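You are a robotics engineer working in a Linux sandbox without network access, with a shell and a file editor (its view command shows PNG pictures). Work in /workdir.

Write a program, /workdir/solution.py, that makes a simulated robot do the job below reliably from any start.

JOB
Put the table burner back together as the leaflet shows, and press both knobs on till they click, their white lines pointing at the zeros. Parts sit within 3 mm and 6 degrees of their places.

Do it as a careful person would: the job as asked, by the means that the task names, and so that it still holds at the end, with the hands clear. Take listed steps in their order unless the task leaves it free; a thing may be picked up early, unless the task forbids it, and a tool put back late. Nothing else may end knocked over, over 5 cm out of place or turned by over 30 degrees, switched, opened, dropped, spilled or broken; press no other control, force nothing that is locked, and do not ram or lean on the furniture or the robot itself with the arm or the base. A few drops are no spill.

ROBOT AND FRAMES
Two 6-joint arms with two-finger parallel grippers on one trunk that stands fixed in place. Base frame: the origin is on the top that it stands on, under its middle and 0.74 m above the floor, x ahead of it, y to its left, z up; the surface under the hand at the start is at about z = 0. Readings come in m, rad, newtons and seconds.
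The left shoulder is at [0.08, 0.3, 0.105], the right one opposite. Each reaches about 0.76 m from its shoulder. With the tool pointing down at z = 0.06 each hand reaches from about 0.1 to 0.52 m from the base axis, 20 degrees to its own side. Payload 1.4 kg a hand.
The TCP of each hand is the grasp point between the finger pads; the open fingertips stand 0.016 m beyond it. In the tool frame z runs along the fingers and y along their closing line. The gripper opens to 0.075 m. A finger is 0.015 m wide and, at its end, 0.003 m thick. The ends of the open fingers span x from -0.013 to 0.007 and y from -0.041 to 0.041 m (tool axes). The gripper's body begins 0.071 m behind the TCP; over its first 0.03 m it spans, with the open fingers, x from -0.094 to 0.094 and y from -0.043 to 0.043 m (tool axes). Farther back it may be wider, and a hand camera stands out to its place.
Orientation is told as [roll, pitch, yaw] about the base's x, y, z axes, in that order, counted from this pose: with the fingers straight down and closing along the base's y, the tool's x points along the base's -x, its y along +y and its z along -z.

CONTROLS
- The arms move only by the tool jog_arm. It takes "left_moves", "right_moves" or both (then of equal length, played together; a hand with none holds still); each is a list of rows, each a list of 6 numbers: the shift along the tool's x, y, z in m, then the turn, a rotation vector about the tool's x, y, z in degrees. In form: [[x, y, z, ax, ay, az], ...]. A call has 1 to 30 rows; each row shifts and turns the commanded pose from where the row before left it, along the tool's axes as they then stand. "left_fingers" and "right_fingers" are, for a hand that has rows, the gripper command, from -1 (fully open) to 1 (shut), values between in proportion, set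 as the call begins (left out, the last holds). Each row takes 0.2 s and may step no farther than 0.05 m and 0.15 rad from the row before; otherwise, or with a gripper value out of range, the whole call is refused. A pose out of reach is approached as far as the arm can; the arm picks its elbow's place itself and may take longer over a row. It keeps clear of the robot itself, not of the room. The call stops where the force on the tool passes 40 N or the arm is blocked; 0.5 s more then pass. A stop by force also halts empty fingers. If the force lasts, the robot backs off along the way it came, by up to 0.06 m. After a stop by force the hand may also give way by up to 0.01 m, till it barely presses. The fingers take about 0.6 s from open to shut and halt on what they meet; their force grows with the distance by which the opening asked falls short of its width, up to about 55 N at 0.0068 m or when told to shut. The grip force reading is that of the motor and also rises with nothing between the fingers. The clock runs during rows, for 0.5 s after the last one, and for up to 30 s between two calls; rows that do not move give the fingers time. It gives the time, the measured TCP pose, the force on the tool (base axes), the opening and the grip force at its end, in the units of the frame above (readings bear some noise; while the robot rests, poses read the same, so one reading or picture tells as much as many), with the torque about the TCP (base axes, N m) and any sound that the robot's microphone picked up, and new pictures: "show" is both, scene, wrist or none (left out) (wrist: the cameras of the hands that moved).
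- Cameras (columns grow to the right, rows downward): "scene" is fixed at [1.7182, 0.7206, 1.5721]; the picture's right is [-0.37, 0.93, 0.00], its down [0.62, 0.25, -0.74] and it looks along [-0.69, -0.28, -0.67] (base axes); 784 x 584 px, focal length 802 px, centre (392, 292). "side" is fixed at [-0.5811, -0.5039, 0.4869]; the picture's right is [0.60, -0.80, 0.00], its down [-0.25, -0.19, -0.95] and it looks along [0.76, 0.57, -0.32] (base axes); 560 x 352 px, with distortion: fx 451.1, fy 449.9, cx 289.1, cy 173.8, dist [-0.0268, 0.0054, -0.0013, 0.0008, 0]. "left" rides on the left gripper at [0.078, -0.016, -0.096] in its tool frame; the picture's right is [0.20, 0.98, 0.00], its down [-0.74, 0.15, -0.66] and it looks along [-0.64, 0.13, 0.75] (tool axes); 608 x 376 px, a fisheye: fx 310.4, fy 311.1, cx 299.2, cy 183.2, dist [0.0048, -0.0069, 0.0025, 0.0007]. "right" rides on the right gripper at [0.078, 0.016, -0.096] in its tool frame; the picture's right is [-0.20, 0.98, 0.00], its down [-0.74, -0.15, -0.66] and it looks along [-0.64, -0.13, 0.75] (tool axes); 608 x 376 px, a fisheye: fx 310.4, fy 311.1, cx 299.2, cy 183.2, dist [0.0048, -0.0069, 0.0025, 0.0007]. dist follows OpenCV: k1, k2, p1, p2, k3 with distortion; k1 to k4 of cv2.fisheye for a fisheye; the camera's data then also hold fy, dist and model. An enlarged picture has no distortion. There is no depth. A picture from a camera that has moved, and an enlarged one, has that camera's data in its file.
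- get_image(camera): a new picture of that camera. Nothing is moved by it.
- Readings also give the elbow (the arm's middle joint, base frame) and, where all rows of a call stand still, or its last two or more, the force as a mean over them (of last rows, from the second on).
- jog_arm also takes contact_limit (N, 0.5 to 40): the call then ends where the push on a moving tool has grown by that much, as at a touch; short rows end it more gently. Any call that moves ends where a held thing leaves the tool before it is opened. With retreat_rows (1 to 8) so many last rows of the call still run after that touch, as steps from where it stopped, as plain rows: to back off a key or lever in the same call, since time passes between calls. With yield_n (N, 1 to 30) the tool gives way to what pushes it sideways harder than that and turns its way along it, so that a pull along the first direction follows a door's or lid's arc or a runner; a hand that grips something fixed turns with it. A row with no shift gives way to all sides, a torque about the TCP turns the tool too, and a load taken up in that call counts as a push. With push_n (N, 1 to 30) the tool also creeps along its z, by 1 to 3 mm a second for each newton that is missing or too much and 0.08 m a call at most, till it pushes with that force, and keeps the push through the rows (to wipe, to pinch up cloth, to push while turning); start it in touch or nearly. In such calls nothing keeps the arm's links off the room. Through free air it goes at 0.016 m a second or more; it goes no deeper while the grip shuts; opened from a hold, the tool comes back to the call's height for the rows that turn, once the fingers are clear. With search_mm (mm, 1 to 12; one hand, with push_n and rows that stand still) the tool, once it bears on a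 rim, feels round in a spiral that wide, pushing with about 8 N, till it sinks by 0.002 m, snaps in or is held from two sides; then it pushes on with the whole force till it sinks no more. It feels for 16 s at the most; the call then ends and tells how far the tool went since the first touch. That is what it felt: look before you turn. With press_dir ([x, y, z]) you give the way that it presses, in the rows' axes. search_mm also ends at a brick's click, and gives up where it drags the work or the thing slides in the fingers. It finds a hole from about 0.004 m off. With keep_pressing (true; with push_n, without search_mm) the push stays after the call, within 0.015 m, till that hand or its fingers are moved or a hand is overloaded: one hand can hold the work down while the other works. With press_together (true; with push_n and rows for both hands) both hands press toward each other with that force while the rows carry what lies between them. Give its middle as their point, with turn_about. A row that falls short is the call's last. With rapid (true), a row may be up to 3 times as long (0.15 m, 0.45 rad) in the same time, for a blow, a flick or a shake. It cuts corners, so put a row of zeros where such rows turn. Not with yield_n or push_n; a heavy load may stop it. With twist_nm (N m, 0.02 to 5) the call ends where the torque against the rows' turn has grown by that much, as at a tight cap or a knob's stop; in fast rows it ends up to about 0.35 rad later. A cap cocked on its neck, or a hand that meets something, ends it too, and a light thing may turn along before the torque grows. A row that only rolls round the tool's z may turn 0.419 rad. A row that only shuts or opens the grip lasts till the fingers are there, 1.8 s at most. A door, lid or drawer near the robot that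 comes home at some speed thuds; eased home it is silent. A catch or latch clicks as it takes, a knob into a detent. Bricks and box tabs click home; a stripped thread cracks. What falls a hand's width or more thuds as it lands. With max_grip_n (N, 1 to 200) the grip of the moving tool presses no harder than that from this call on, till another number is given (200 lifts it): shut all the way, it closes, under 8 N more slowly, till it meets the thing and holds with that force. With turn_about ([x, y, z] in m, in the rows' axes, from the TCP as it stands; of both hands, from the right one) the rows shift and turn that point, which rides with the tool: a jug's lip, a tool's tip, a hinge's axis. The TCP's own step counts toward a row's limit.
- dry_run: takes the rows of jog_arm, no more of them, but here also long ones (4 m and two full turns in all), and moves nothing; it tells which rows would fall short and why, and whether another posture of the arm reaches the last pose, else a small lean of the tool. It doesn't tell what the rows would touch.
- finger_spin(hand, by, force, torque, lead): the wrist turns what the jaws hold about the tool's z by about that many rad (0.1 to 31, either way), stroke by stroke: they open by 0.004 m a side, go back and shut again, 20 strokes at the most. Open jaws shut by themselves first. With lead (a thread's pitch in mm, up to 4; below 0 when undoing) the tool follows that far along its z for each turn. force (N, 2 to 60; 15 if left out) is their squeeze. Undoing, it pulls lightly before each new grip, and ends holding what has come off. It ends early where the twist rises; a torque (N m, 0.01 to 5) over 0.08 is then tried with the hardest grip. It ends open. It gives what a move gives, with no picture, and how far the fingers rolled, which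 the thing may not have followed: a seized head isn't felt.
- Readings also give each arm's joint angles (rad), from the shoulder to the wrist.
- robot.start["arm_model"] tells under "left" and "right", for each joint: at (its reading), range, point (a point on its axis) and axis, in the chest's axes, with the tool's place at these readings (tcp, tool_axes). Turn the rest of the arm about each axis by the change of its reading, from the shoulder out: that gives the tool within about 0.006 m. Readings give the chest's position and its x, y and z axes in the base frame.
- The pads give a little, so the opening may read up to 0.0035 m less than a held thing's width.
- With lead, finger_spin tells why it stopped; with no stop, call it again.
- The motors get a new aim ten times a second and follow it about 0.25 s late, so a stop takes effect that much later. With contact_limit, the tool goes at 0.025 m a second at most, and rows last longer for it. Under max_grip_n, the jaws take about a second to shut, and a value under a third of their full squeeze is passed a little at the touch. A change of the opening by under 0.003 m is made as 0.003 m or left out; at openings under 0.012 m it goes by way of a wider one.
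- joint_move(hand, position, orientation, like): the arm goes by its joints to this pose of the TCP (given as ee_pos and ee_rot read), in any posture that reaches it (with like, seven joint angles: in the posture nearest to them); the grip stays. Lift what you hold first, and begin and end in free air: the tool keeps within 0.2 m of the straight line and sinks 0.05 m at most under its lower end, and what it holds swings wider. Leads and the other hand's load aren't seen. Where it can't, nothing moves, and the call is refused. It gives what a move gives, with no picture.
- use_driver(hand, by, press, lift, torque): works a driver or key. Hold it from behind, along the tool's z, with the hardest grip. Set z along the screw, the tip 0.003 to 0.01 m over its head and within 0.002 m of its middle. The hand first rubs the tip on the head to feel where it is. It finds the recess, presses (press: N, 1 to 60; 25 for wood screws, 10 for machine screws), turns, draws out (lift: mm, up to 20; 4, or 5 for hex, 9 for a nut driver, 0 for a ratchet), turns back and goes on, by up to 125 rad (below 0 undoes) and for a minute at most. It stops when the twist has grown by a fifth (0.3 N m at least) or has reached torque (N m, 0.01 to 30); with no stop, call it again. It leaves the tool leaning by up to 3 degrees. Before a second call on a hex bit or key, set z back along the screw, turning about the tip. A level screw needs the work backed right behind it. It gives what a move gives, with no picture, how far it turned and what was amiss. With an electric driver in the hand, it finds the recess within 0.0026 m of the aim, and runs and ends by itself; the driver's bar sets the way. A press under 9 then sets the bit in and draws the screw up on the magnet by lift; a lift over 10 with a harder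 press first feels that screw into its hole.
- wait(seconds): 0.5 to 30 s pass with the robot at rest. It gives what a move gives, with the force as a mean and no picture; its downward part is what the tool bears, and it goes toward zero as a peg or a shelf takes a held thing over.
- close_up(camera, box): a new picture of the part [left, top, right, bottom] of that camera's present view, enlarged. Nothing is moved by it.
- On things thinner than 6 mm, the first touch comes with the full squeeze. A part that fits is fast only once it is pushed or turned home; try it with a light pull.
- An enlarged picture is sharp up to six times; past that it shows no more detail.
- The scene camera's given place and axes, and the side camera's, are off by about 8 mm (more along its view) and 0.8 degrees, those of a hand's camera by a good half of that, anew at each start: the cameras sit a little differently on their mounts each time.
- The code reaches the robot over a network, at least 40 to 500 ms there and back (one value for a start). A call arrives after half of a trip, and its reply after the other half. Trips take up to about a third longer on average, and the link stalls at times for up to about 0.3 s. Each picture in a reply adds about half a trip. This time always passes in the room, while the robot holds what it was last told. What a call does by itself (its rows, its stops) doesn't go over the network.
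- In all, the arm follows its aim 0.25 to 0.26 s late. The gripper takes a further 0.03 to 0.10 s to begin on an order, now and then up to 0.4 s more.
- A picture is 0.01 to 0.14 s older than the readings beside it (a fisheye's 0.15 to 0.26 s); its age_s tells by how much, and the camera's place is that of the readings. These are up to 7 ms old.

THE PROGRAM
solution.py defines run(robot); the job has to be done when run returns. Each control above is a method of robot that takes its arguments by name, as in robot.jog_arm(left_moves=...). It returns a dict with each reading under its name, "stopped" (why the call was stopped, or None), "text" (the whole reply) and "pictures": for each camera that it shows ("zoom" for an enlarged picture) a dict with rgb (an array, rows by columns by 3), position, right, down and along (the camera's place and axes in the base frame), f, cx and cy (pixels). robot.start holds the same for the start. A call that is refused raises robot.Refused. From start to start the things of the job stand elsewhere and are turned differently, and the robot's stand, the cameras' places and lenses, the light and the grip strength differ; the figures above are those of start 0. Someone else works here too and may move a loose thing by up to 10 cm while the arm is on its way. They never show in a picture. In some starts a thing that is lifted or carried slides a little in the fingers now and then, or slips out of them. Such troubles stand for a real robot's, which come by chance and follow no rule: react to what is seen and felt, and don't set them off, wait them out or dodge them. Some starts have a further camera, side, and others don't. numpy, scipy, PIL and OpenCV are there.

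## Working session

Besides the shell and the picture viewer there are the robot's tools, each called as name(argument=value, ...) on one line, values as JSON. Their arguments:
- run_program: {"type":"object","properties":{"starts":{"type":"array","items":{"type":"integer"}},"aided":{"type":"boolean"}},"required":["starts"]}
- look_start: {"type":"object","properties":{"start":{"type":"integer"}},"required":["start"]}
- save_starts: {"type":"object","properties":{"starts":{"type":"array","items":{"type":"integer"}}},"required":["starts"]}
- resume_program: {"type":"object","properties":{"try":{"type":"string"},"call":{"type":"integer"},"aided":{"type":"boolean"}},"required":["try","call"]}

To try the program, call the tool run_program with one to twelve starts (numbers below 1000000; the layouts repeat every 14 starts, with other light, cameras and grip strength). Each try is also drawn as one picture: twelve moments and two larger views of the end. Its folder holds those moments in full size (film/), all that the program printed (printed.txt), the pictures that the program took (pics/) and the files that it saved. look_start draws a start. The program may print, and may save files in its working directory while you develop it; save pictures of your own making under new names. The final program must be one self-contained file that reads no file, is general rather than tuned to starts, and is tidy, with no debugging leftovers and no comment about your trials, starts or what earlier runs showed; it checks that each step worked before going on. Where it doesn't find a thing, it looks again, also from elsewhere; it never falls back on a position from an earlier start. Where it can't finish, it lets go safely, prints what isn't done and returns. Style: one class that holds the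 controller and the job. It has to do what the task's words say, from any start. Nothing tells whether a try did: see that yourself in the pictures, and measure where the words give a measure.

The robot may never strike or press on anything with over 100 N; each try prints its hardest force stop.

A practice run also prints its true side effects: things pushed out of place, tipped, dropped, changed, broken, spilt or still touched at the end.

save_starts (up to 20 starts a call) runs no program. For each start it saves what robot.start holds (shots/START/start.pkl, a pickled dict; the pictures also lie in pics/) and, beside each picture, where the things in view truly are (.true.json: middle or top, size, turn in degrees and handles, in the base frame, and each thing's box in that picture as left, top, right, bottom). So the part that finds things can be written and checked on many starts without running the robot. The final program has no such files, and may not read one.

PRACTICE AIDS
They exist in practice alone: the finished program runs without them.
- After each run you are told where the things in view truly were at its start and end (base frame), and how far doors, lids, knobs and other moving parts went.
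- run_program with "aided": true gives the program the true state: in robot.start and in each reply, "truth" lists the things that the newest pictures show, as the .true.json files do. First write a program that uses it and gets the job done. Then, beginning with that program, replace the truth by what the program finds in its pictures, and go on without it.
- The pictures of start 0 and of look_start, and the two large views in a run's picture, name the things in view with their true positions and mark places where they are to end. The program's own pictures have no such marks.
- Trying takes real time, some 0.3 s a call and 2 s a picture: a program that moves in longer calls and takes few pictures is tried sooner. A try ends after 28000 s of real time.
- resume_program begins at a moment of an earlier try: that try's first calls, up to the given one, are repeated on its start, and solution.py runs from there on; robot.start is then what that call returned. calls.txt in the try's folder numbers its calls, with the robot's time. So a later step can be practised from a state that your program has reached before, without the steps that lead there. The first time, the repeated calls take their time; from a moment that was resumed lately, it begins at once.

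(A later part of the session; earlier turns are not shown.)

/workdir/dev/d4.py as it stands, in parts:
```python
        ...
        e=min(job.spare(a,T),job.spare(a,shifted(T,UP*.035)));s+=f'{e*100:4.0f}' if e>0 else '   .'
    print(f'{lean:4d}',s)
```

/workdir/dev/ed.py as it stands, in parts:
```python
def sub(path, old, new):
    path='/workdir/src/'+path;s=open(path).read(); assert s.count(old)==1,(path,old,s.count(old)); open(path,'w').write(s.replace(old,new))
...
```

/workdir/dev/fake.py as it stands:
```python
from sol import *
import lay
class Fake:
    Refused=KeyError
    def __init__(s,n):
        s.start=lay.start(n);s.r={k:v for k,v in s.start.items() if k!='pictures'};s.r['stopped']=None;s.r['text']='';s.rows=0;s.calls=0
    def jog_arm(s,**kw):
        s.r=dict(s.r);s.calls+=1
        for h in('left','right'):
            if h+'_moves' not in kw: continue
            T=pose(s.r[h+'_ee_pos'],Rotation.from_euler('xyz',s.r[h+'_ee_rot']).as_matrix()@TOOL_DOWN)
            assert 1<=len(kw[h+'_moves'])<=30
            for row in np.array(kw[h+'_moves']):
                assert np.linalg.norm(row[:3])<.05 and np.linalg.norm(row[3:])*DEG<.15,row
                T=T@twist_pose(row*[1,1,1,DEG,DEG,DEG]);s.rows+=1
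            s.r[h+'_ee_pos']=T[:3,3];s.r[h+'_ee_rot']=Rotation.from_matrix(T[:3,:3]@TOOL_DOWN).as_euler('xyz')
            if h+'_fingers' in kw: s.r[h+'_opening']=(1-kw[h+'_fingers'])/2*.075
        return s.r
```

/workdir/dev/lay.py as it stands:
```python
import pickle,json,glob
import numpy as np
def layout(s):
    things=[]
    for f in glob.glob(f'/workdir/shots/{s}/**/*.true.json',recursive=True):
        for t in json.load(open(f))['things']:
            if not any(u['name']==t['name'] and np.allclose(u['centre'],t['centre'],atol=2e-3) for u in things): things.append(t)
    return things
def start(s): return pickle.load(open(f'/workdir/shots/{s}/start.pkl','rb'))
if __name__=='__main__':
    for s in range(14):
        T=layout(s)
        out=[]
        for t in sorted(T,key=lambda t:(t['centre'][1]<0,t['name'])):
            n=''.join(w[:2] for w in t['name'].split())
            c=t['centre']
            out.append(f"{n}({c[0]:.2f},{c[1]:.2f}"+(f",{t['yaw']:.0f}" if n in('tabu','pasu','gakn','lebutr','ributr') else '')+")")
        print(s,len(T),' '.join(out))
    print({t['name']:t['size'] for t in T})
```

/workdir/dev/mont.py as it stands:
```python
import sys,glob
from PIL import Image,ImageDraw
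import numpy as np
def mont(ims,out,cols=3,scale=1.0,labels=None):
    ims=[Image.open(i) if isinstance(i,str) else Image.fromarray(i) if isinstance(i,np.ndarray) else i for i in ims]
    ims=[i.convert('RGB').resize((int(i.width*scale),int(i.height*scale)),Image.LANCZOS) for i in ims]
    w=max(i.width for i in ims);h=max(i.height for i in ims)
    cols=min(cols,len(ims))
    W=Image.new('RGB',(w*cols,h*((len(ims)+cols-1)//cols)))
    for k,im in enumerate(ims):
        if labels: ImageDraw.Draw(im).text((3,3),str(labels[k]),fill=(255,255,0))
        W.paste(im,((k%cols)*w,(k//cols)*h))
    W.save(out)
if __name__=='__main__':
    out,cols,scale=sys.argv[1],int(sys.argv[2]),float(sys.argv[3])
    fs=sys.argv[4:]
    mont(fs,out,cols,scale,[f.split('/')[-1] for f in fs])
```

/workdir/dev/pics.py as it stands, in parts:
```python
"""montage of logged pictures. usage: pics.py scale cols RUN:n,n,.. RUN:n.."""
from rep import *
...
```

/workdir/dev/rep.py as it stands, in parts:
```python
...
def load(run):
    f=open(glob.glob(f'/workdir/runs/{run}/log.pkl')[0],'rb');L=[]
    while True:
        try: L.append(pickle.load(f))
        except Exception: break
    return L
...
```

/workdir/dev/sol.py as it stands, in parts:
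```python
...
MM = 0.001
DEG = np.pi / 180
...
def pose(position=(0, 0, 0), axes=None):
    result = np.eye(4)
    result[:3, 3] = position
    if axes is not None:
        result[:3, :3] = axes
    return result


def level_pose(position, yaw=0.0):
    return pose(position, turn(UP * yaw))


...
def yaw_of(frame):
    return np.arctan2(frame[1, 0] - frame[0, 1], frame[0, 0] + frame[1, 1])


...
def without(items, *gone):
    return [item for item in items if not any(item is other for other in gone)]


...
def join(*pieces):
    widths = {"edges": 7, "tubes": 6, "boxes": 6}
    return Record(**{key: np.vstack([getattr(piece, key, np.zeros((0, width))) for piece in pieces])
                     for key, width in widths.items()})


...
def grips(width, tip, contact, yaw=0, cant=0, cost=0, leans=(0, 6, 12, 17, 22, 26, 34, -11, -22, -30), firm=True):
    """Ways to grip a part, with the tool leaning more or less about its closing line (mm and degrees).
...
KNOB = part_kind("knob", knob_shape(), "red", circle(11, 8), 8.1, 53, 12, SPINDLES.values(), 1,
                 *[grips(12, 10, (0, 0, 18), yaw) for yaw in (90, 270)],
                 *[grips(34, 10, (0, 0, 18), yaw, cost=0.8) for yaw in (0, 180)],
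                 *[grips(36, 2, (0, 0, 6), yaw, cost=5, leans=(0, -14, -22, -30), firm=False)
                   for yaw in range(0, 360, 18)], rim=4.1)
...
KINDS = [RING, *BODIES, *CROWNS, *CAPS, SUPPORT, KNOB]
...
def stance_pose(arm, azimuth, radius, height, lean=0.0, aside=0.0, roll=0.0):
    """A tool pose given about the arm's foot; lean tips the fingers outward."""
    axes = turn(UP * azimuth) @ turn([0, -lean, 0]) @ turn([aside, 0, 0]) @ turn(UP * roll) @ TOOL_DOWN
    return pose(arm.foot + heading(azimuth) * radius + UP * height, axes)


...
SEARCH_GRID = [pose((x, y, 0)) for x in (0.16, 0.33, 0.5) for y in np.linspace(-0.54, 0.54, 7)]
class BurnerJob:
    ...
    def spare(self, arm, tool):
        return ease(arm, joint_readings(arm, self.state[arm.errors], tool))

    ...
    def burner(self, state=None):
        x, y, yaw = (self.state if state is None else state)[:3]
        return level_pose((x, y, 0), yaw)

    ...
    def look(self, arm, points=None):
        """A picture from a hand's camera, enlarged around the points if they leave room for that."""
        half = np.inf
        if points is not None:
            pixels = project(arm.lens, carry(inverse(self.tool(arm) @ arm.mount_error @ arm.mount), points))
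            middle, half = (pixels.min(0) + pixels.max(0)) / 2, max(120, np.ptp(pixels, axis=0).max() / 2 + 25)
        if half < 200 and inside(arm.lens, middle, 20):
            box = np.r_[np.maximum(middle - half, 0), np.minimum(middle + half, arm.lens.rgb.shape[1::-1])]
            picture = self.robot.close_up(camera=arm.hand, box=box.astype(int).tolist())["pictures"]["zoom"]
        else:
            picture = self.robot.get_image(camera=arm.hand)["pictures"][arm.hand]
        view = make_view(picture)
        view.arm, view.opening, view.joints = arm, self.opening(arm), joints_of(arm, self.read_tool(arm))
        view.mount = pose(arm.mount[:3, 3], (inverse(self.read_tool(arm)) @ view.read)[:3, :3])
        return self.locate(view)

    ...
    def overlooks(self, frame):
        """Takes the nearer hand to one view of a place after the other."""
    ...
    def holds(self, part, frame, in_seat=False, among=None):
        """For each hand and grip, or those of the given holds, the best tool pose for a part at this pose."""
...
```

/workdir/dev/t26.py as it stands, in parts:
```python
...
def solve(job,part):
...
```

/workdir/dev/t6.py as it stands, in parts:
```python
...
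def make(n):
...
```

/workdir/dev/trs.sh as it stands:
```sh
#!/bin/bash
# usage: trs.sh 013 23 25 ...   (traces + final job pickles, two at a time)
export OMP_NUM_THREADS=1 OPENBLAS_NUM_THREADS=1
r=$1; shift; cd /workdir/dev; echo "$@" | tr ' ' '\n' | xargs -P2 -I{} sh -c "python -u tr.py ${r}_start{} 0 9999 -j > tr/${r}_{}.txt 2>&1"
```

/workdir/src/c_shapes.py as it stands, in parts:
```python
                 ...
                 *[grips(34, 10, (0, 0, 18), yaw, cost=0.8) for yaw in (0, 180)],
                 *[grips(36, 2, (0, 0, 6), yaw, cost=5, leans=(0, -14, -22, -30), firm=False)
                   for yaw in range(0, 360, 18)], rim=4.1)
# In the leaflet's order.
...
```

run_program(starts=[0,3,5,7,9,12], aided=true)

```text
start 0: the program ran to its end; ended at 1434 s after 611 calls; force stops 0; side effects: none; picture: runs/046_start0/film.png
truly, at the start (base frame, m): table burner middle [0.29, 0.1, 0.033], turned -60.0 degrees; drip ring middle [0.241, 0.541, 0.011], turned -98.0 degrees; large burner body middle [0.413, 0.388, 0.022], turned -98.0 degrees; large flame crown middle [0.333, -0.173, 0.012], turned -89.0 degrees; large burner cap middle [0.247, 0.412, 0.011], turned -98.0 degrees; pan support middle [0.396, 0.514, 0.031], turned -98.0 degrees; drip ring middle [0.229, -0.302, 0.011], turned -89.0 degrees; small burner body middle [0.418, -0.171, 0.022], turned -89.0 degrees; small flame crown middle [0.329, 0.4, 0.012], turned -98.0 degrees; small burner cap middle [0.25, -0.174, 0.011], turned -89.0 degrees; pan support middle [0.385, -0.294, 0.031], turned -89.0 degrees; gas knob middle [0.184, 0.444, 0.016], turned -63.0 degrees; gas knob middle [0.184, -0.198, 0.016], turned -124.0 degrees; right burner tray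 middle [0.31, -0.248, 0.007], turned -89.0 degrees; left burner tray middle [0.315, 0.478, 0.007], turned -98.0 degrees; burner leaflet middle [0.595, 0.1, 0.133], turned -90.0 degrees
truly, at the end (base frame, m): table burner middle [0.29, 0.1, 0.033], turned -60.0 degrees; drip ring middle [0.275, 0.182, 0.057], turned -158.0 degrees; large burner body middle [0.276, 0.182, 0.052], turned -68.0 degrees; large flame crown middle [0.276, 0.183, 0.073], turned -59.0 degrees; large burner cap middle [0.276, 0.183, 0.082], turned 82.0 degrees; pan support middle [0.276, 0.183, 0.071], turned 30.0 degrees; drip ring middle [0.353, 0.045, 0.057], turned 65.0 degrees; small burner body middle [0.353, 0.046, 0.052], turned -114.0 degrees; small flame crown middle [0.353, 0.046, 0.073], turned 53.0 degrees; small burner cap middle [0.353, 0.046, 0.082], turned -130.0 degrees; pan support middle [0.353, 0.047, 0.071], turned -60.0 degrees; gas knob middle [0.182, 0.128, 0.065], turned -61.0 degrees; gas knob middle [0.259, -0.007, 0.065], turned -60.0 degrees; left burner tray middle [0.315, 0.478, 0.007], turned -98.0 degrees; red staff t-shirt middle [0.138, -0.537, 0.044], its own corners (two of the hem, then the upper outer ends) [[0.129, -0.443, 0.005], [0.157, -0.547, 0.002], [0.008, -0.456, 0.012], [0.197, -0.467, 0.001]], the middle of its top edge [0.105, -0.648, 0.005], 12% lying open; right burner tray middle [0.31, -0.248, 0.007], turned -89.0 degrees
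101 test drop drip ring [272. 327.  98.]
200 test drop small burner body [ 407. -146.  132.]
279 test drop small flame crown [380. 250. 114.]
352 test drop small burner cap [ 270. -134.  130.]
375 small burner cap needs another grip.
375 test fetch 180 21.1
540 test drop knob [ 206. -141.  121.]
611 The burner is put together.

start 3: the program ran to its end; ended at 1629 s after 700 calls; force stops 0; side effects: none; picture: runs/046_start3/film.png
truly, at the start (base frame, m): table burner middle [0.363, 0.137, 0.033], turned -179.0 degrees; drip ring middle [0.269, 0.478, 0.011], turned -86.0 degrees; large burner body middle [0.469, 0.364, 0.022], turned -86.0 degrees; large flame crown middle [0.39, -0.195, 0.012], turned -92.0 degrees; large burner cap middle [0.301, 0.353, 0.011], turned -86.0 degrees; pan support middle [0.426, 0.484, 0.031], turned -86.0 degrees; drip ring middle [0.279, -0.319, 0.011], turned -92.0 degrees; small burner body middle [0.475, -0.198, 0.022], turned -92.0 degrees; small flame crown middle [0.384, 0.359, 0.012], turned -86.0 degrees; small burner cap middle [0.307, -0.193, 0.011], turned -92.0 degrees; pan support middle [0.437, -0.319, 0.031], turned -92.0 degrees; gas knob middle [0.233, 0.371, 0.016], turned -51.0 degrees; gas knob middle [0.248, -0.206, 0.016], turned -116.0 degrees; right burner tray middle [0.363, -0.27, 0.007], turned -92.0 degrees; left burner tray middle [0.354, 0.432, 0.007], turned -86.0 degrees; burner leaflet middle [0.645, 0.1, 0.133], turned -90.0 degrees
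truly, at the end (base frame, m): table burner middle [0.363, 0.137, 0.033], turned -179.0 degrees; drip ring middle [0.442, 0.111, 0.057], turned -179.0 degrees; large burner body middle [0.442, 0.111, 0.052], turned -125.0 degrees; large flame crown middle [0.442, 0.11, 0.073], turned 116.0 degrees; large burner cap middle [0.442, 0.11, 0.082], turned 144.0 degrees; pan support middle [0.443, 0.11, 0.071], turned -179.0 degrees; drip ring middle [0.286, 0.106, 0.057], turned 61.0 degrees; small burner body middle [0.286, 0.109, 0.052], turned -74.0 degrees; small flame crown middle [0.286, 0.11, 0.073], turned 104.0 degrees; small burner cap middle [0.285, 0.109, 0.082], turned -120.0 degrees; pan support middle [0.286, 0.109, 0.071], turned 1.0 degrees; gas knob middle [0.284, 0.216, 0.065], turned -179.0 degrees; gas knob middle [0.44, 0.218, 0.065], turned -179.0 degrees; red staff t-shirt middle [0.188, -0.537, 0.044], its own corners (two of the hem, then the upper outer ends) [[0.179, -0.443, 0.005], [0.207, -0.547, 0.002], [0.058, -0.456, 0.012], [0.247, -0.467, 0.001]], the middle of its top edge [0.155, -0.648, 0.005], 12% lying open; left burner tray middle [0.354, 0.432, 0.007], turned -86.0 degrees; right burner tray middle [0.363, -0.27, 0.007], turned -92.0 degrees
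147 test drop large burner body [471. 219. 131.]
193 test drop small burner body [ 461. -138.  132.]
210 test fetch 179 21.1
213 small burner body isn't where it was seen before.
293 large flame crown isn't where it was seen before.
329 test drop large flame crown [388.  58. 112.]
374 test drop small flame crown [342. 189. 114.]
439 test drop large burner cap [359. 305. 129.]
452 test fetch 173 inf
452 large burner cap can't be taken to its place.
458 large burner cap can't be taken to its place.
467 large burner cap isn't where it was seen before.
561 small burner body isn't where it was seen before.
700 The burner is put together.

start 5: the program ran to its end; ended at 1432 s after 690 calls; force stops 0; side effects: none; picture: runs/046_start5/film.png
truly, at the start (base frame, m): table burner middle [0.321, 0.044, 0.033], turned -130.0 degrees; drip ring middle [0.246, 0.455, 0.011], turned -86.0 degrees; large burner body middle [0.447, 0.342, 0.022], turned -86.0 degrees; large flame crown middle [0.385, -0.226, 0.012], turned -90.0 degrees; large burner cap middle [0.279, 0.33, 0.011], turned -86.0 degrees; pan support middle [0.403, 0.461, 0.031], turned -86.0 degrees; drip ring middle [0.277, -0.352, 0.011], turned -90.0 degrees; small burner body middle [0.47, -0.226, 0.022], turned -90.0 degrees; small flame crown middle [0.362, 0.336, 0.012], turned -86.0 degrees; small burner cap middle [0.302, -0.225, 0.011], turned -90.0 degrees; pan support middle [0.434, -0.348, 0.031], turned -90.0 degrees; gas knob middle [0.211, 0.348, 0.016], turned -51.0 degrees; gas knob middle [0.242, -0.268, 0.016], turned -171.0 degrees; right burner tray middle [0.359, -0.3, 0.007], turned -90.0 degrees; left burner tray middle [0.332, 0.409, 0.007], turned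 -86.0 degrees; burner leaflet middle [0.645, 0.028, 0.133], turned -90.0 degrees
truly, at the end (base frame, m): table burner middle [0.321, 0.044, 0.033], turned -130.0 degrees; drip ring middle [0.394, 0.086, 0.057], turned 170.0 degrees; large burner body middle [0.393, 0.085, 0.052], turned -5.0 degrees; large flame crown middle [0.393, 0.085, 0.073], turned -115.0 degrees; large burner cap middle [0.394, 0.085, 0.082], turned -102.0 degrees; pan support middle [0.392, 0.085, 0.071], turned -130.0 degrees; drip ring middle [0.293, -0.036, 0.057], turned 50.0 degrees; small burner body middle [0.291, -0.033, 0.052], turned -55.0 degrees; small flame crown middle [0.291, -0.033, 0.073], turned 144.0 degrees; small burner cap middle [0.291, -0.033, 0.082], turned 26.0 degrees; pan support middle [0.293, -0.034, 0.071], turned -40.0 degrees; gas knob middle [0.31, 0.155, 0.065], turned -130.0 degrees; gas knob middle [0.209, 0.036, 0.065], turned -131.0 degrees; red staff t-shirt middle [0.188, -0.587, 0.044], its own corners (two of the hem, then the upper outer ends) [[0.179, -0.493, 0.005], [0.207, -0.597, 0.002], [0.058, -0.506, 0.012], [0.247, -0.517, 0.001]], the middle of its top edge [0.155, -0.698, 0.005], 12% lying open; left burner tray middle [0.333, 0.412, 0.007], turned -86.0 degrees; right burner tray middle [0.359, -0.3, 0.007], turned -90.0 degrees
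145 test drop large burner body [461. 249. 132.]
155 test fetch 61 25.8
183 test drop large burner body [379. 300. 130.]
193 test fetch 62 25.8
332 test drop large burner cap [359. 265. 132.]
347 large burner cap needs another grip.
385 test drop small burner cap [319. -68. 132.]
483 knob isn't where it was seen before.
503 test drop knob [312. 283. 121.]
513 test fetch 179 20.8
556 right hand didn't get the knob from the other.
635 knob needs another grip.
690 The burner is put together.

start 7: the program ran to its end; ended at 6077 s after 1044 calls; force stops 0; side effects: none; picture: runs/046_start7/film.png
truly, at the start (base frame, m): table burner middle [0.295, -0.06, 0.033], turned -140.0 degrees; drip ring middle [0.265, 0.409, 0.011], turned -102.0 degrees; large burner body middle [0.426, 0.245, 0.022], turned -102.0 degrees; large flame crown middle [0.4, -0.32, 0.012], turned -90.0 degrees; large burner cap middle [0.262, 0.28, 0.011], turned -102.0 degrees; pan support middle [0.417, 0.371, 0.031], turned -102.0 degrees; drip ring middle [0.293, -0.447, 0.011], turned -90.0 degrees; small burner body middle [0.485, -0.32, 0.022], turned -90.0 degrees; small flame crown middle [0.343, 0.262, 0.012], turned -102.0 degrees; small burner cap middle [0.317, -0.32, 0.011], turned -90.0 degrees; pan support middle [0.45, -0.442, 0.031], turned -90.0 degrees; gas knob middle [0.201, 0.316, 0.016], turned -67.0 degrees; gas knob middle [0.171, -0.373, 0.012], turned 41.0 degrees; left burner tray middle [0.334, 0.341, 0.007], turned -102.0 degrees; right burner tray middle [0.375, -0.395, 0.007], turned -90.0 degrees; burner leaflet middle [0.645, -0.05, 0.133], turned -90.0 degrees
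truly, at the end (base frame, m): table burner middle [0.295, -0.06, 0.033], turned -140.0 degrees; drip ring middle [0.374, -0.03, 0.057], turned 100.0 degrees; large burner body middle [0.373, -0.032, 0.052], turned -108.0 degrees; large flame crown middle [0.373, -0.031, 0.073], turned 115.0 degrees; large burner cap middle [0.373, -0.031, 0.082], turned -78.0 degrees; pan support middle [0.374, -0.031, 0.071], turned 130.0 degrees; drip ring middle [0.252, -0.131, 0.057], turned 50.0 degrees; small burner body middle [0.253, -0.131, 0.052], turned 127.0 degrees; small flame crown middle [0.253, -0.131, 0.073], turned 132.0 degrees; small burner cap middle [0.253, -0.131, 0.082], turned -5.0 degrees; pan support middle [0.253, -0.132, 0.071], turned 39.0 degrees; gas knob middle [0.184, -0.048, 0.065], turned -140.0 degrees; gas knob middle [0.126, -0.291, 0.012], turned 40.0 degrees; left burner tray middle [0.334, 0.341, 0.007], turned -102.0 degrees; right burner tray middle [0.375, -0.395, 0.007], turned -90.0 degrees; red staff t-shirt middle [0.188, -0.687, 0.044], its own corners (two of the hem, then the upper outer ends) [[0.179, -0.593, 0.005], [0.207, -0.697, 0.002], [0.058, -0.606, 0.012], [0.247, -0.617, 0.001]], the middle of its top edge [0.155, -0.798, 0.005], 12% lying open
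152 test drop large burner body [418. 175. 132.]
169 test fetch 61 25.5
220 test drop small burner body [ 403. -218.  131.]
233 test fetch 61 25.3
417 test drop pan support [ 333. -244.  138.]
484 knob isn't where it was seen before.
499 knob needs another grip.
509 test drop knob [294. 167. 119.]
532 test drop knob [317. 126. 121.]
605 test fetch 123 21.1
681 knob can't be taken to its place.
706 knob can't be taken to its place.
730 knob can't be taken to its place.
754 knob can't be taken to its place.
778 knob can't be taken to its place.
802 knob can't be taken to its place.
826 knob can't be taken to its place.
850 knob can't be taken to its place.
874 knob can't be taken to its place.
898 knob can't be taken to its place.
922 knob can't be taken to its place.
946 knob can't be taken to its place.
970 knob can't be taken to its place.
994 knob can't be taken to its place.
1018 knob can't be taken to its place.
1042 knob can't be taken to its place.
1044 Not done: knob not fitted.

start 9: the program ran to its end; ended at 1214 s after 637 calls; force stops 0; side effects: none; picture: runs/046_start9/film.png
truly, at the start (base frame, m): table burner middle [0.26, -0.15, 0.033], turned 81.0 degrees; drip ring middle [0.316, 0.303, 0.011], turned -99.0 degrees; large burner body middle [0.485, 0.147, 0.022], turned -99.0 degrees; large flame crown middle [0.4, -0.42, 0.012], turned -90.0 degrees; large burner cap middle [0.319, 0.174, 0.011], turned -99.0 degrees; pan support middle [0.47, 0.273, 0.031], turned -99.0 degrees; drip ring middle [0.293, -0.547, 0.011], turned -90.0 degrees; small burner body middle [0.485, -0.42, 0.022], turned -90.0 degrees; small flame crown middle [0.401, 0.161, 0.012], turned -99.0 degrees; small burner cap middle [0.317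, -0.42, 0.011], turned -90.0 degrees; pan support middle [0.45, -0.542, 0.031], turned -90.0 degrees; gas knob middle [0.257, 0.208, 0.016], turned -64.0 degrees; gas knob middle [0.059, -0.459, 0.012], turned 36.0 degrees; left burner tray middle [0.389, 0.239, 0.007], turned -99.0 degrees; right burner tray middle [0.375, -0.495, 0.007], turned -90.0 degrees; burner leaflet middle [0.645, -0.15, 0.133], turned -90.0 degrees
truly, at the end (base frame, m): table burner middle [0.26, -0.15, 0.033], turned 81.0 degrees; drip ring middle [0.246, -0.069, 0.057], turned -110.0 degrees; large burner body middle [0.22, -0.222, 0.052], turned 161.0 degrees; large flame crown middle [0.219, -0.223, 0.073], turned -61.0 degrees; large burner cap middle [0.22, -0.223, 0.082], turned -109.0 degrees; pan support middle [0.245, -0.068, 0.071], turned 171.0 degrees; drip ring middle [0.218, -0.222, 0.057], turned -97.0 degrees; small burner body middle [0.244, -0.068, 0.052], turned -110.0 degrees; small flame crown middle [0.244, -0.068, 0.073], turned -154.0 degrees; small burner cap middle [0.244, -0.068, 0.082], turned 50.0 degrees; pan support middle [0.22, -0.222, 0.071], turned -9.0 degrees; gas knob middle [0.327, -0.24, 0.065], turned 81.0 degrees; gas knob middle [0.351, -0.086, 0.065], turned 80.0 degrees; right burner tray middle [0.375, -0.495, 0.007], turned -90.0 degrees; left burner tray middle [0.389, 0.239, 0.007], turned -99.0 degrees; red staff t-shirt middle [0.188, -0.787, 0.044], its own corners (two of the hem, then the upper outer ends) [[0.179, -0.693, 0.005], [0.207, -0.797, 0.002], [0.058, -0.706, 0.012], [0.247, -0.717, 0.001]], the middle of its top edge [0.155, -0.898, 0.005], 12% lying open
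96 test drop drip ring [ 248. -223.  103.]
209 test drop small burner body [ 435. -216.  133.]
219 test fetch 180 21.5
303 test drop large flame crown [ 264. -239.  115.]
357 test drop small flame crown [368.  52. 114.]
501 test drop knob [ 293. -374.  120.]
512 test fetch 91 21.4
637 The burner is put together.

start 12: the program ran to its end; ended at 1349 s after 648 calls; force stops 0; side effects: none; picture: runs/046_start12/film.png
truly, at the start (base frame, m): table burner middle [0.268, 0.093, 0.033], turned 167.0 degrees; drip ring middle [0.256, 0.481, 0.011], turned -91.0 degrees; large burner body middle [0.446, 0.351, 0.022], turned -91.0 degrees; large flame crown middle [0.382, -0.234, 0.012], turned -86.0 degrees; large burner cap middle [0.278, 0.354, 0.011], turned -91.0 degrees; pan support middle [0.412, 0.474, 0.031], turned -91.0 degrees; drip ring middle [0.284, -0.368, 0.011], turned -86.0 degrees; small burner body middle [0.467, -0.228, 0.022], turned -86.0 degrees; small flame crown middle [0.361, 0.353, 0.012], turned -91.0 degrees; small burner cap middle [0.299, -0.239, 0.011], turned -86.0 degrees; pan support middle [0.44, -0.352, 0.031], turned -86.0 degrees; gas knob middle [0.211, 0.378, 0.016], turned -56.0 degrees; gas knob middle [0.234, -0.267, 0.016], turned -121.0 degrees; right burner tray middle [0.362, -0.31, 0.007], turned -86.0 degrees; left burner tray middle [0.337, 0.428, 0.007], turned -91.0 degrees; burner leaflet middle [0.637, 0.068, 0.133], turned -87.0 degrees
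truly, at the end (base frame, m): table burner middle [0.268, 0.093, 0.033], turned 167.0 degrees; drip ring middle [0.184, 0.083, 0.057], turned -103.0 degrees; large burner body middle [0.337, 0.048, 0.052], turned 30.0 degrees; large flame crown middle [0.338, 0.048, 0.073], turned 135.0 degrees; large burner cap middle [0.338, 0.048, 0.082], turned -164.0 degrees; pan support middle [0.185, 0.083, 0.071], turned 77.0 degrees; drip ring middle [0.338, 0.047, 0.057], turned 62.0 degrees; small burner body middle [0.186, 0.083, 0.052], turned -25.0 degrees; small flame crown middle [0.185, 0.083, 0.073], turned -179.0 degrees; small burner cap middle [0.185, 0.083, 0.082], turned -99.0 degrees; pan support middle [0.339, 0.047, 0.071], turned -13.0 degrees; gas knob middle [0.362, 0.153, 0.065], turned 166.0 degrees; gas knob middle [0.21, 0.188, 0.065], turned 167.0 degrees; left burner tray middle [0.338, 0.428, 0.007], turned -91.0 degrees; red staff t-shirt middle [0.188, -0.587, 0.044], its own corners (two of the hem, then the upper outer ends) [[0.179, -0.493, 0.005], [0.207, -0.597, 0.002], [0.058, -0.506, 0.012], [0.247, -0.517, 0.001]], the middle of its top edge [0.155, -0.698, 0.005], 12% lying open; right burner tray middle [0.362, -0.313, 0.007], turned -86.0 degrees
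92 test drop drip ring [290. 382. 115.]
208 test drop large flame crown [379. -53. 114.]
238 large flame crown needs another grip.
238 test fetch 179 21.6
405 test drop pan support [368. 340. 151.]
477 test drop knob [237. 277. 120.]
487 test fetch 123 21.1
552 test drop knob [ 306. -111.  152.]
648 The burner is put together.
```

```bash
cd /workdir; cp -r src dev/src_046; cd dev; export OMP_NUM_THREADS=1 OPENBLAS_NUM_THREADS=1; (nohup ./trs.sh 046 3 5 > /dev/null 2>&1 &); cat pics.py | head -12; python - <<'E'
from rep import *
L=load('046_start7')
ims=[]
for i in range(665,720):
    if L[i][0]=='get_image' and len(ims)<6 and i>681:
        im=cv2.imdecode(list(L[i][2]['pictures'].values())[0]['rgb'],1)[...,::-1].copy();cv2.putText(im,str(i),(5,20),0,.6,(0,0,255),2);ims.append(im)
cv2.imwrite('/tmp/o.png',np.vstack([np.hstack(ims[:2]),np.hstack(ims[2:4])]))
last=None
for i,(n,kw,r) in enumerate(L):
    for t in r.get('truth') or []:
        if t['name']=='gas knob' and t['centre'][1]<-.2 and t['centre']!=last: last=t['centre'];print(i,last,t['yaw'])
from t6 import make
r,job=make(7);a=job.arms[1];print(a.limits.round(2).tolist())
for rad in (.066,.075,.085,.1):
  print('r',rad)
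  for lean in range(0,-75,-8):
    print(f'{lean:4d}',''.join(' .:#'[int(np.digitize(job.spare(a,stance_pose(a,8*DEG,rad,.025,lean*DEG,0,roll*DEG)),[-.16,-.08,0]))] for roll in range(-120,121,5)))
E
```

```text
"""montage of logged pictures. usage: pics.py scale cols RUN:n,n,.. RUN:n.."""
from rep import *
import sys
ims=[];lab=[]
for a in sys.argv[3:]:
    run,ns=a.split(':');L=load(run)
    for n in map(int,ns.split(',')):
        ims.append(list(dec(L[n][2])['pictures'].values())[0]['rgb']);lab.append(f'{run}:{n}')
mont(ims,'o.png',int(sys.argv[2]),float(sys.argv[1]),lab)
0 [0.171, -0.373, 0.012] 41.0
483 [0.126, -0.291, 0.012] 40.0
649 [0.326, -0.215, 0.091] 30.0
649 [0.126, -0.291, 0.012] 40.0
650 [0.325, -0.217, 0.081] 30.0
650 [0.126, -0.291, 0.012] 40.0
651 [0.325, -0.217, 0.081] 30.0
651 [0.126, -0.291, 0.012] 40.0
652 [0.327, -0.217, 0.03] 30.0
652 [0.126, -0.291, 0.012] 40.0
653 [0.325, -0.217, 0.013] 30.0
653 [0.126, -0.291, 0.012] 40.0
654 [0.325, -0.217, 0.012] 31.0
654 [0.126, -0.291, 0.012] 40.0
655 [0.325, -0.217, 0.012] 31.0
655 [0.126, -0.291, 0.012] 40.0
656 [0.325, -0.217, 0.012] 31.0
656 [0.126, -0.291, 0.012] 40.0
657 [0.325, -0.217, 0.012] 31.0
657 [0.126, -0.291, 0.012] 40.0
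658 [0.325, -0.217, 0.012] 31.0
658 [0.126, -0.291, 0.012] 40.0
659 [0.325, -0.217, 0.012] 31.0
659 [0.126, -0.291, 0.012] 40.0
660 [0.325, -0.217, 0.012] 31.0
660 [0.126, -0.291, 0.012] 40.0
661 [0.325, -0.217, 0.012] 31.0
661 [0.126, -0.291, 0.012] 40.0
662 [0.325, -0.217, 0.012] 31.0
662 [0.126, -0.291, 0.012] 40.0
663 [0.325, -0.217, 0.012] 31.0
663 [0.126, -0.291, 0.012] 40.0
664 [0.325, -0.217, 0.012] 31.0
664 [0.126, -0.291, 0.012] 40.0
665 [0.324, -0.217, 0.012] 31.0
665 [0.126, -0.291, 0.012] 40.0
666 [0.325, -0.217, 0.137] 31.0
666 [0.126, -0.291, 0.012] 40.0
[[-2.58, 3.02], [-1.54, 2.06], [0.03, 3.05], [-1.54, 1.54], [0.03, 3.11], [-2.06, 2.06]]
r 0.066
   0                                                  
  -8                                                  
 -16              ........            ...             
 -24        .......:::::::..        ..::.......       
 -32   ......:::::::######:..      .:::::::.........  
 -40 ...:::::::::::########::......::::::::::::::::...
 -48 ::::::::::::###########:::::::###::::::::::::::::
 -56 #::::::##################::::#######:::::::######
 -64 ::#############################################::
 -72 ::::::::#################################::::::::
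r 0.075
   0                                                  
  -8              ........            ...             
 -16        .......:::::::.          .::.......       
 -24    .....:::::::#####::..      ..:::::::::.....   
 -32 ...::::::#############:.......::####::::::::::...
 -40 ::::###################::...:::##############::::
 -48 ########################:::::####################
 -56 #################################################
 -64 ::::#########################################::::
 -72 ..::::::::#############################::::::::..
r 0.085
   0             ........              ...            
  -8        ......:::::::..          ..::......       
 -16   ......::::::######:..        ..:#::::::......  
 -24 ...::::::############::..    ..::#######::::::...
 -32 ::::###################::....::##############::::
 -40 ########################:::::####################
 -48 #################################################
 -56 #################################################
 -64 ::::::#####################################::::::
 -72 ....::::::::::#####################::::::::::....
r 0.1
   0    ......::::::::#::.            .::::::......   
  -8 ....::::::##########:..        ..:#####::::::....
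 -16 :::::################::..   ...::###########:::::
 -24 #######################:::..:::##################
 -32 #########################::::####################
 -40 #################################################
 -48 #################################################
 -56 ::#############################################::
 -64 .:::::::::#############################:::::::::.
 -72 .........:::::::::::::::::::::::::::::::.........
```

View /tmp/o.png

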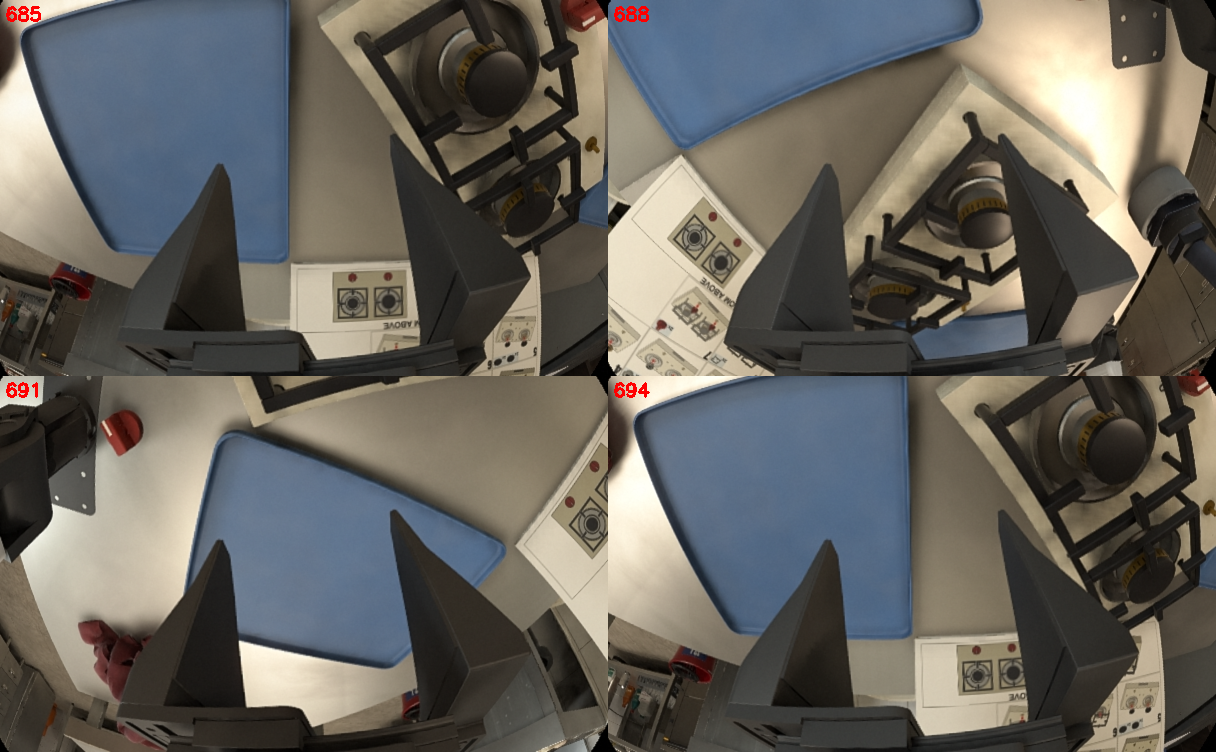

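```bash
cd /workdir/dev; export OMP_NUM_THREADS=1 OPENBLAS_NUM_THREADS=1; python lay.py | grep -o "^[0-9]* \|gakn([^)]*)" | tr '\n' ' '; echo; cat > t27.py <<'E'
from t6 import *
r,job=make(7);a=job.arms[1];job.loose=[]
def sets(name):
    if name=='now': return KNOB.grips
    if name=='-36': return KNOB.grips+sum([grips(36,2,(0,0,6),y,leans=(-36,),firm=False) for y in range(0,360,18)],[])
    if name=='-36/9': return KNOB.grips+sum([grips(36,2,(0,0,6),y,leans=(-36,),firm=False) for y in range(0,360,9)],[])
    if name=='-39': return KNOB.grips+sum([grips(36,2,(0,0,6),y,leans=(-35,-38,-40),firm=False) for y in range(0,360,12)],[])
    if name=='bar': return KNOB.grips+sum([grips(w,10,(0,0,18),y,leans=(-36,-42,-46),firm=False) for w,y in((12,90),(12,270),(34,0),(34,180))],[])
for name in sys.argv[1:]:
    G=[Record(arm=a,grip=g) for g in sets(name)];print(name)
    for x in (.055,.06,.065,.07,.08):
        print(x,' '.join(''.join('#' if job.holds(Record(kind=KNOB),level_pose(a.foot+(x,y,0),yaw*DEG),among=G) else '.' for yaw in(0,42,84,126)) for y in np.arange(-.09,.091,.015)),flush=True)
E
timeout 560 python t27.py now -36 -39 bar
```

```text
0  gakn(0.18,0.44,-63) gakn(0.18,-0.20,-124) 1  gakn(0.23,0.30,-53) gakn(0.14,-0.25,127) 2  gakn(0.23,0.35,-53) gakn(0.25,-0.25,90) 3  gakn(0.23,0.37,-51) gakn(0.25,-0.21,-116) 4  gakn(0.22,0.32,-62) gakn(0.25,-0.24,-86) 5  gakn(0.21,0.35,-51) gakn(0.24,-0.27,-171) 6  gakn(0.23,0.30,-52) gakn(0.24,-0.25,-126) 7  gakn(0.20,0.32,-67) gakn(0.17,-0.37,41) 8  gakn(0.23,0.35,-62) gakn(0.23,-0.24,-151) 9  gakn(0.26,0.21,-64) gakn(0.06,-0.46,36) 10  gakn(0.21,0.46,-65) gakn(0.17,-0.20,-9) 11  gakn(0.24,0.32,-53) gakn(0.16,-0.23,-63) 12  gakn(0.21,0.38,-56) gakn(0.23,-0.27,-121) 13  gakn(0.18,0.37,-55) gakn(0.18,-0.20,-144) 
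now
0.055 #### .... .... .... .... .... .... .... .... .... .... .... #...
0.06 #### .... .... .... .... .... .... .... .... .... .... .... #.#.
0.065 #### .#.. .... .... .... .... .... .... .... .... .... #.#. ####
0.07 #### #### .... .... .... .... .... .... #.## .##. .#.. #.#. ####
0.08 #### #### #### #### #### #### #### #### #### #### #### #### ####
-36
0.055 #### .... .... .... .... .... .... .... .... .... .... .... #...
0.06 #### #### .... .... .... .... .... .... .... .... .... .... #.#.
0.065 #### #### ..#. .... .... .... .... .... #### .##. .#.. #.## ####
0.07 #### #### #### .##. .#.. .#.. .##. #### #### #### ##.# #.#. ####
0.08 #### #### #### #### #### #### #### #### #### #### #### #### ####
-39
0.055 #### #### .... .... .... .... .... .... .... .... .... .... #...
0.06 #### #### .... .... .... .... .... .... .#.# #.#. .#.# .... #.#.
0.065 #### #### #### .... .... .... .... .#.# #### #### #### #.#. ####
0.07 #### #### #### #### #### #### #### #### #### #### #### #### ####
0.08 #### #### #### #### #### #### #### #### #### #### #### #### ####
bar
0.055 #### #### .##. .... .... .... .... .... .... .... .... .... #...
0.06 #### #### #### .... .... .... .... ..#. .... .... .... .... #.#.
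0.065 #### #### #### #### .##. .##. ###. .##. .#.. .... .... ###. ####
0.07 #### #### #### #### #### #### #### .### #### .##. .#.. ###. ####
0.08 #### #### #### #### #### #### #### #### #### #### #### #### ####
```

```bash
cd /workdir/dev; export OMP_NUM_THREADS=1 OPENBLAS_NUM_THREADS=1; python - <<'E'
from rep import *
L=load('046_start7')
for i in list(range(478,502))+list(range(676,708)):
    n,kw,r=L[i]
    if n=='get_image': h=kw['camera'];print(i,h,L[i-1][2].get(h+'_ee_pos'),L[i-1][2].get(h+'_ee_rot'))
from t6 import make
r,job=make(7);a=job.arms[1]
for k in KINDS[:-1]:
    for p,s in zip([p for p in job.loose if p.kind is k],k.seats):
        p.seat=s;p.pose=job.burner()@s;job.fitted.append(p);job.loose=without(job.loose,p)
for pl in [pose((.126,-.291,0))]+SEARCH_GRID:
    n=0
    try:
        for arm in job.overlooks(pl): n+=1
    except RuntimeError as e: print(pl[:2,3],n,e)
E
grep -v "jog\|^[0-9]*    burner\|  off " tr/046_3.txt | sed -n '/^439/,/^600/p' | cut -c1-200 | head -70
```

```text
482 right [0.1716, -0.3881, 0.0882] [0.042, -0.025, -2.461]
488 right [0.2397, -0.4379, 0.1512] [-0.022, -0.044, -0.663]
491 right [0.2398, -0.4345, 0.1531] [-0.051, -0.005, 0.559]
494 right [0.2384, -0.4414, 0.1508] [0.025, -0.043, -1.89]
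499 left [0.1983, 0.3158, 0.0844] [-0.019, 0.161, 0.248]
685 right [0.2793, -0.2518, 0.1528] [-0.012, -0.049, 0.208]
688 right [0.2766, -0.2506, 0.1532] [-0.045, -0.019, 1.431]
691 right [0.2797, -0.2553, 0.1523] [0.033, -0.035, -1.012]
694 right [0.2807, -0.2613, 0.1522] [-0.005, -0.052, 0.168]
697 right [0.2795, -0.2595, 0.1537] [-0.051, -0.016, 1.39]
700 right [0.2817, -0.2651, 0.153] [0.031, -0.035, -1.059]
703 right [0.2535, -0.4196, 0.1513] [-0.017, -0.051, -0.562]
706 right [0.2529, -0.4159, 0.1544] [-0.052, -0.011, 0.662]
[0.16 0.  ] 1 the left hand has no clear way
```

```bash
cd /workdir/dev; export OMP_NUM_THREADS=1 OPENBLAS_NUM_THREADS=1; cat > e1.py <<'E'
from ed import *
sub('c_shapes.py','''                 *[grips(36, 2, (0, 0, 6), yaw, cost=5, leans=(0, -14, -22, -30), firm=False)
''','''                 *[grips(width, 10, (0, 0, 18), yaw, cost=4, leans=(-36, -41, -46), firm=False)
                   for width, yaw in ((34, 0), (12, 90), (34, 180), (12, 270))],
                 *[grips(36, 2, (0, 0, 6), yaw, cost=5, leans=(0, -14, -22, -30, -37), firm=False)
''')
E
PYTHONPATH=. python e1.py && ../build.sh; cat > t28.py <<'E'
from t26 import *
for seed in range(*map(int,sys.argv[1:])):
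    rng=np.random.default_rng(seed);n=(1,7,10,11)[seed%4];r,job=make(n);a=job.arms[1];t0=time.time()
    for k in KINDS[:-1]:
        for p,s in zip([p for p in job.loose if p.kind is k],k.seats):
            p.seat=s;p.pose=job.burner()@s;job.fitted.append(p);job.loose=without(job.loose,p)
    part=min(job.loose,key=lambda p:p.pose[1,3]);d=np.array([rng.uniform(.06,.076),rng.uniform(-.08,.08),0]);part.pose=level_pose(a.foot+d,yaw_of(part.pose))
    print(n,(d/MM).round()[:2],*solve(job,part),f'{time.time()-t0:.0f}s',flush=True)
E
timeout 550 python t28.py 0 24; ls -la tr/046*txt
```

```text
1 [ 70. -37.] knL0:1 knR46:29 <s no clear way> FAIL loaded 9s
7 [68. 72.] knL0:3 knR46:48 <s no clear way> knR46:54 <s no clear way> knR46:64 <s no clear way> knR46:80 <s no clear way> FAIL long 20s
10 [ 64. -32.] knL0:1 knR46:42 <s no clear way> FAIL loaded 6s
11 [ 61. -42.] knL0:1 FAIL noplan 5s
1 [75.  2.] knL0:1 knR46:27 < doesn't reach> knR37:28 <s no clear way> knR46:33 < doesn't reach> knR37:36 <s no clear way> FAIL long 56s
7 [73. 49.] knL0:3 knR30:17 < doesn't reach> knR30:21 < doesn't reach> knR30:29 < doesn't reach> knR46:39 < doesn't reach> FAIL long 23s
10 [ 69. -25.] knL0:1 knR46:33 <s no clear way> FAIL loaded 5s
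11 [70. 64.] knL0:1 knR30:13>(107,-132,t0) knL0:2 OK 12s
1 [65. 78.] knL0:1 knR30:11>(144,-96,t0) knL6:3 OK 8s
7 [ 74. -34.] knL0:3 knR36:22>(95,71,t0) knR0:1 OK 8s
10 [ 75. -47.] knL0:1 knR37:22>(119,-36,t0) knR0:2 OK 3s
11 [62. -0.] knL0:1 FAIL noplan 3s
1 [64. 71.] knL0:1 knR30:14>(144,-96,t0) knL6:3 OK 8s
7 [74. 57.] knL0:3 knR30:16>(95,71,t0) knR0:1 OK 6s
10 [ 73. -22.] knL0:1 knR37:28>(119,-36,t0) knR0:2 OK 3s
11 [71. 51.] knL0:1 knR22:17>(107,-132,t0) knL12:4 OK 8s
1 [ 69. -11.] knL0:1 knR46:30 <s no clear way> knR46:34 <s no clear way> knR46:42 <s no clear way> knR46:54 <s no clear way> FAIL long 10s
7 [ 74. -54.] knL0:3 knR36:21>(95,71,t0) knR0:1 OK 7s
10 [66. 35.] knL0:1 knR36:20 < doesn't reach> knR36:24 < doesn't reach> knR46:31 <s no clear way> FAIL loaded 18s
11 [67. 68.] knL0:1 knR30:11>(107,-132,t0) knL0:2 OK 8s
1 [64. -6.] knL0:1 FAIL noplan 2s
7 [72. 17.] knL0:3 knR30:25 < doesn't reach> knR30:29 < doesn't reach> knR46:36 < doesn't reach> knR30:40 < doesn't reach> FAIL long 24s
10 [ 66. -48.] knL0:1 knR46:32 <s no clear way> FAIL loaded 3s
11 [71. 23.] knL0:1 knR30:30 < doesn't reach> knR30:34 < doesn't reach> knR46:35 <s no clear way> FAIL loaded 11s
-rw-r--r-- 1 agent agent 55471 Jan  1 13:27 tr/046_3.txt
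-rw-r--r-- 1 agent agent 54437 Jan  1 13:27 tr/046_5.txt
```

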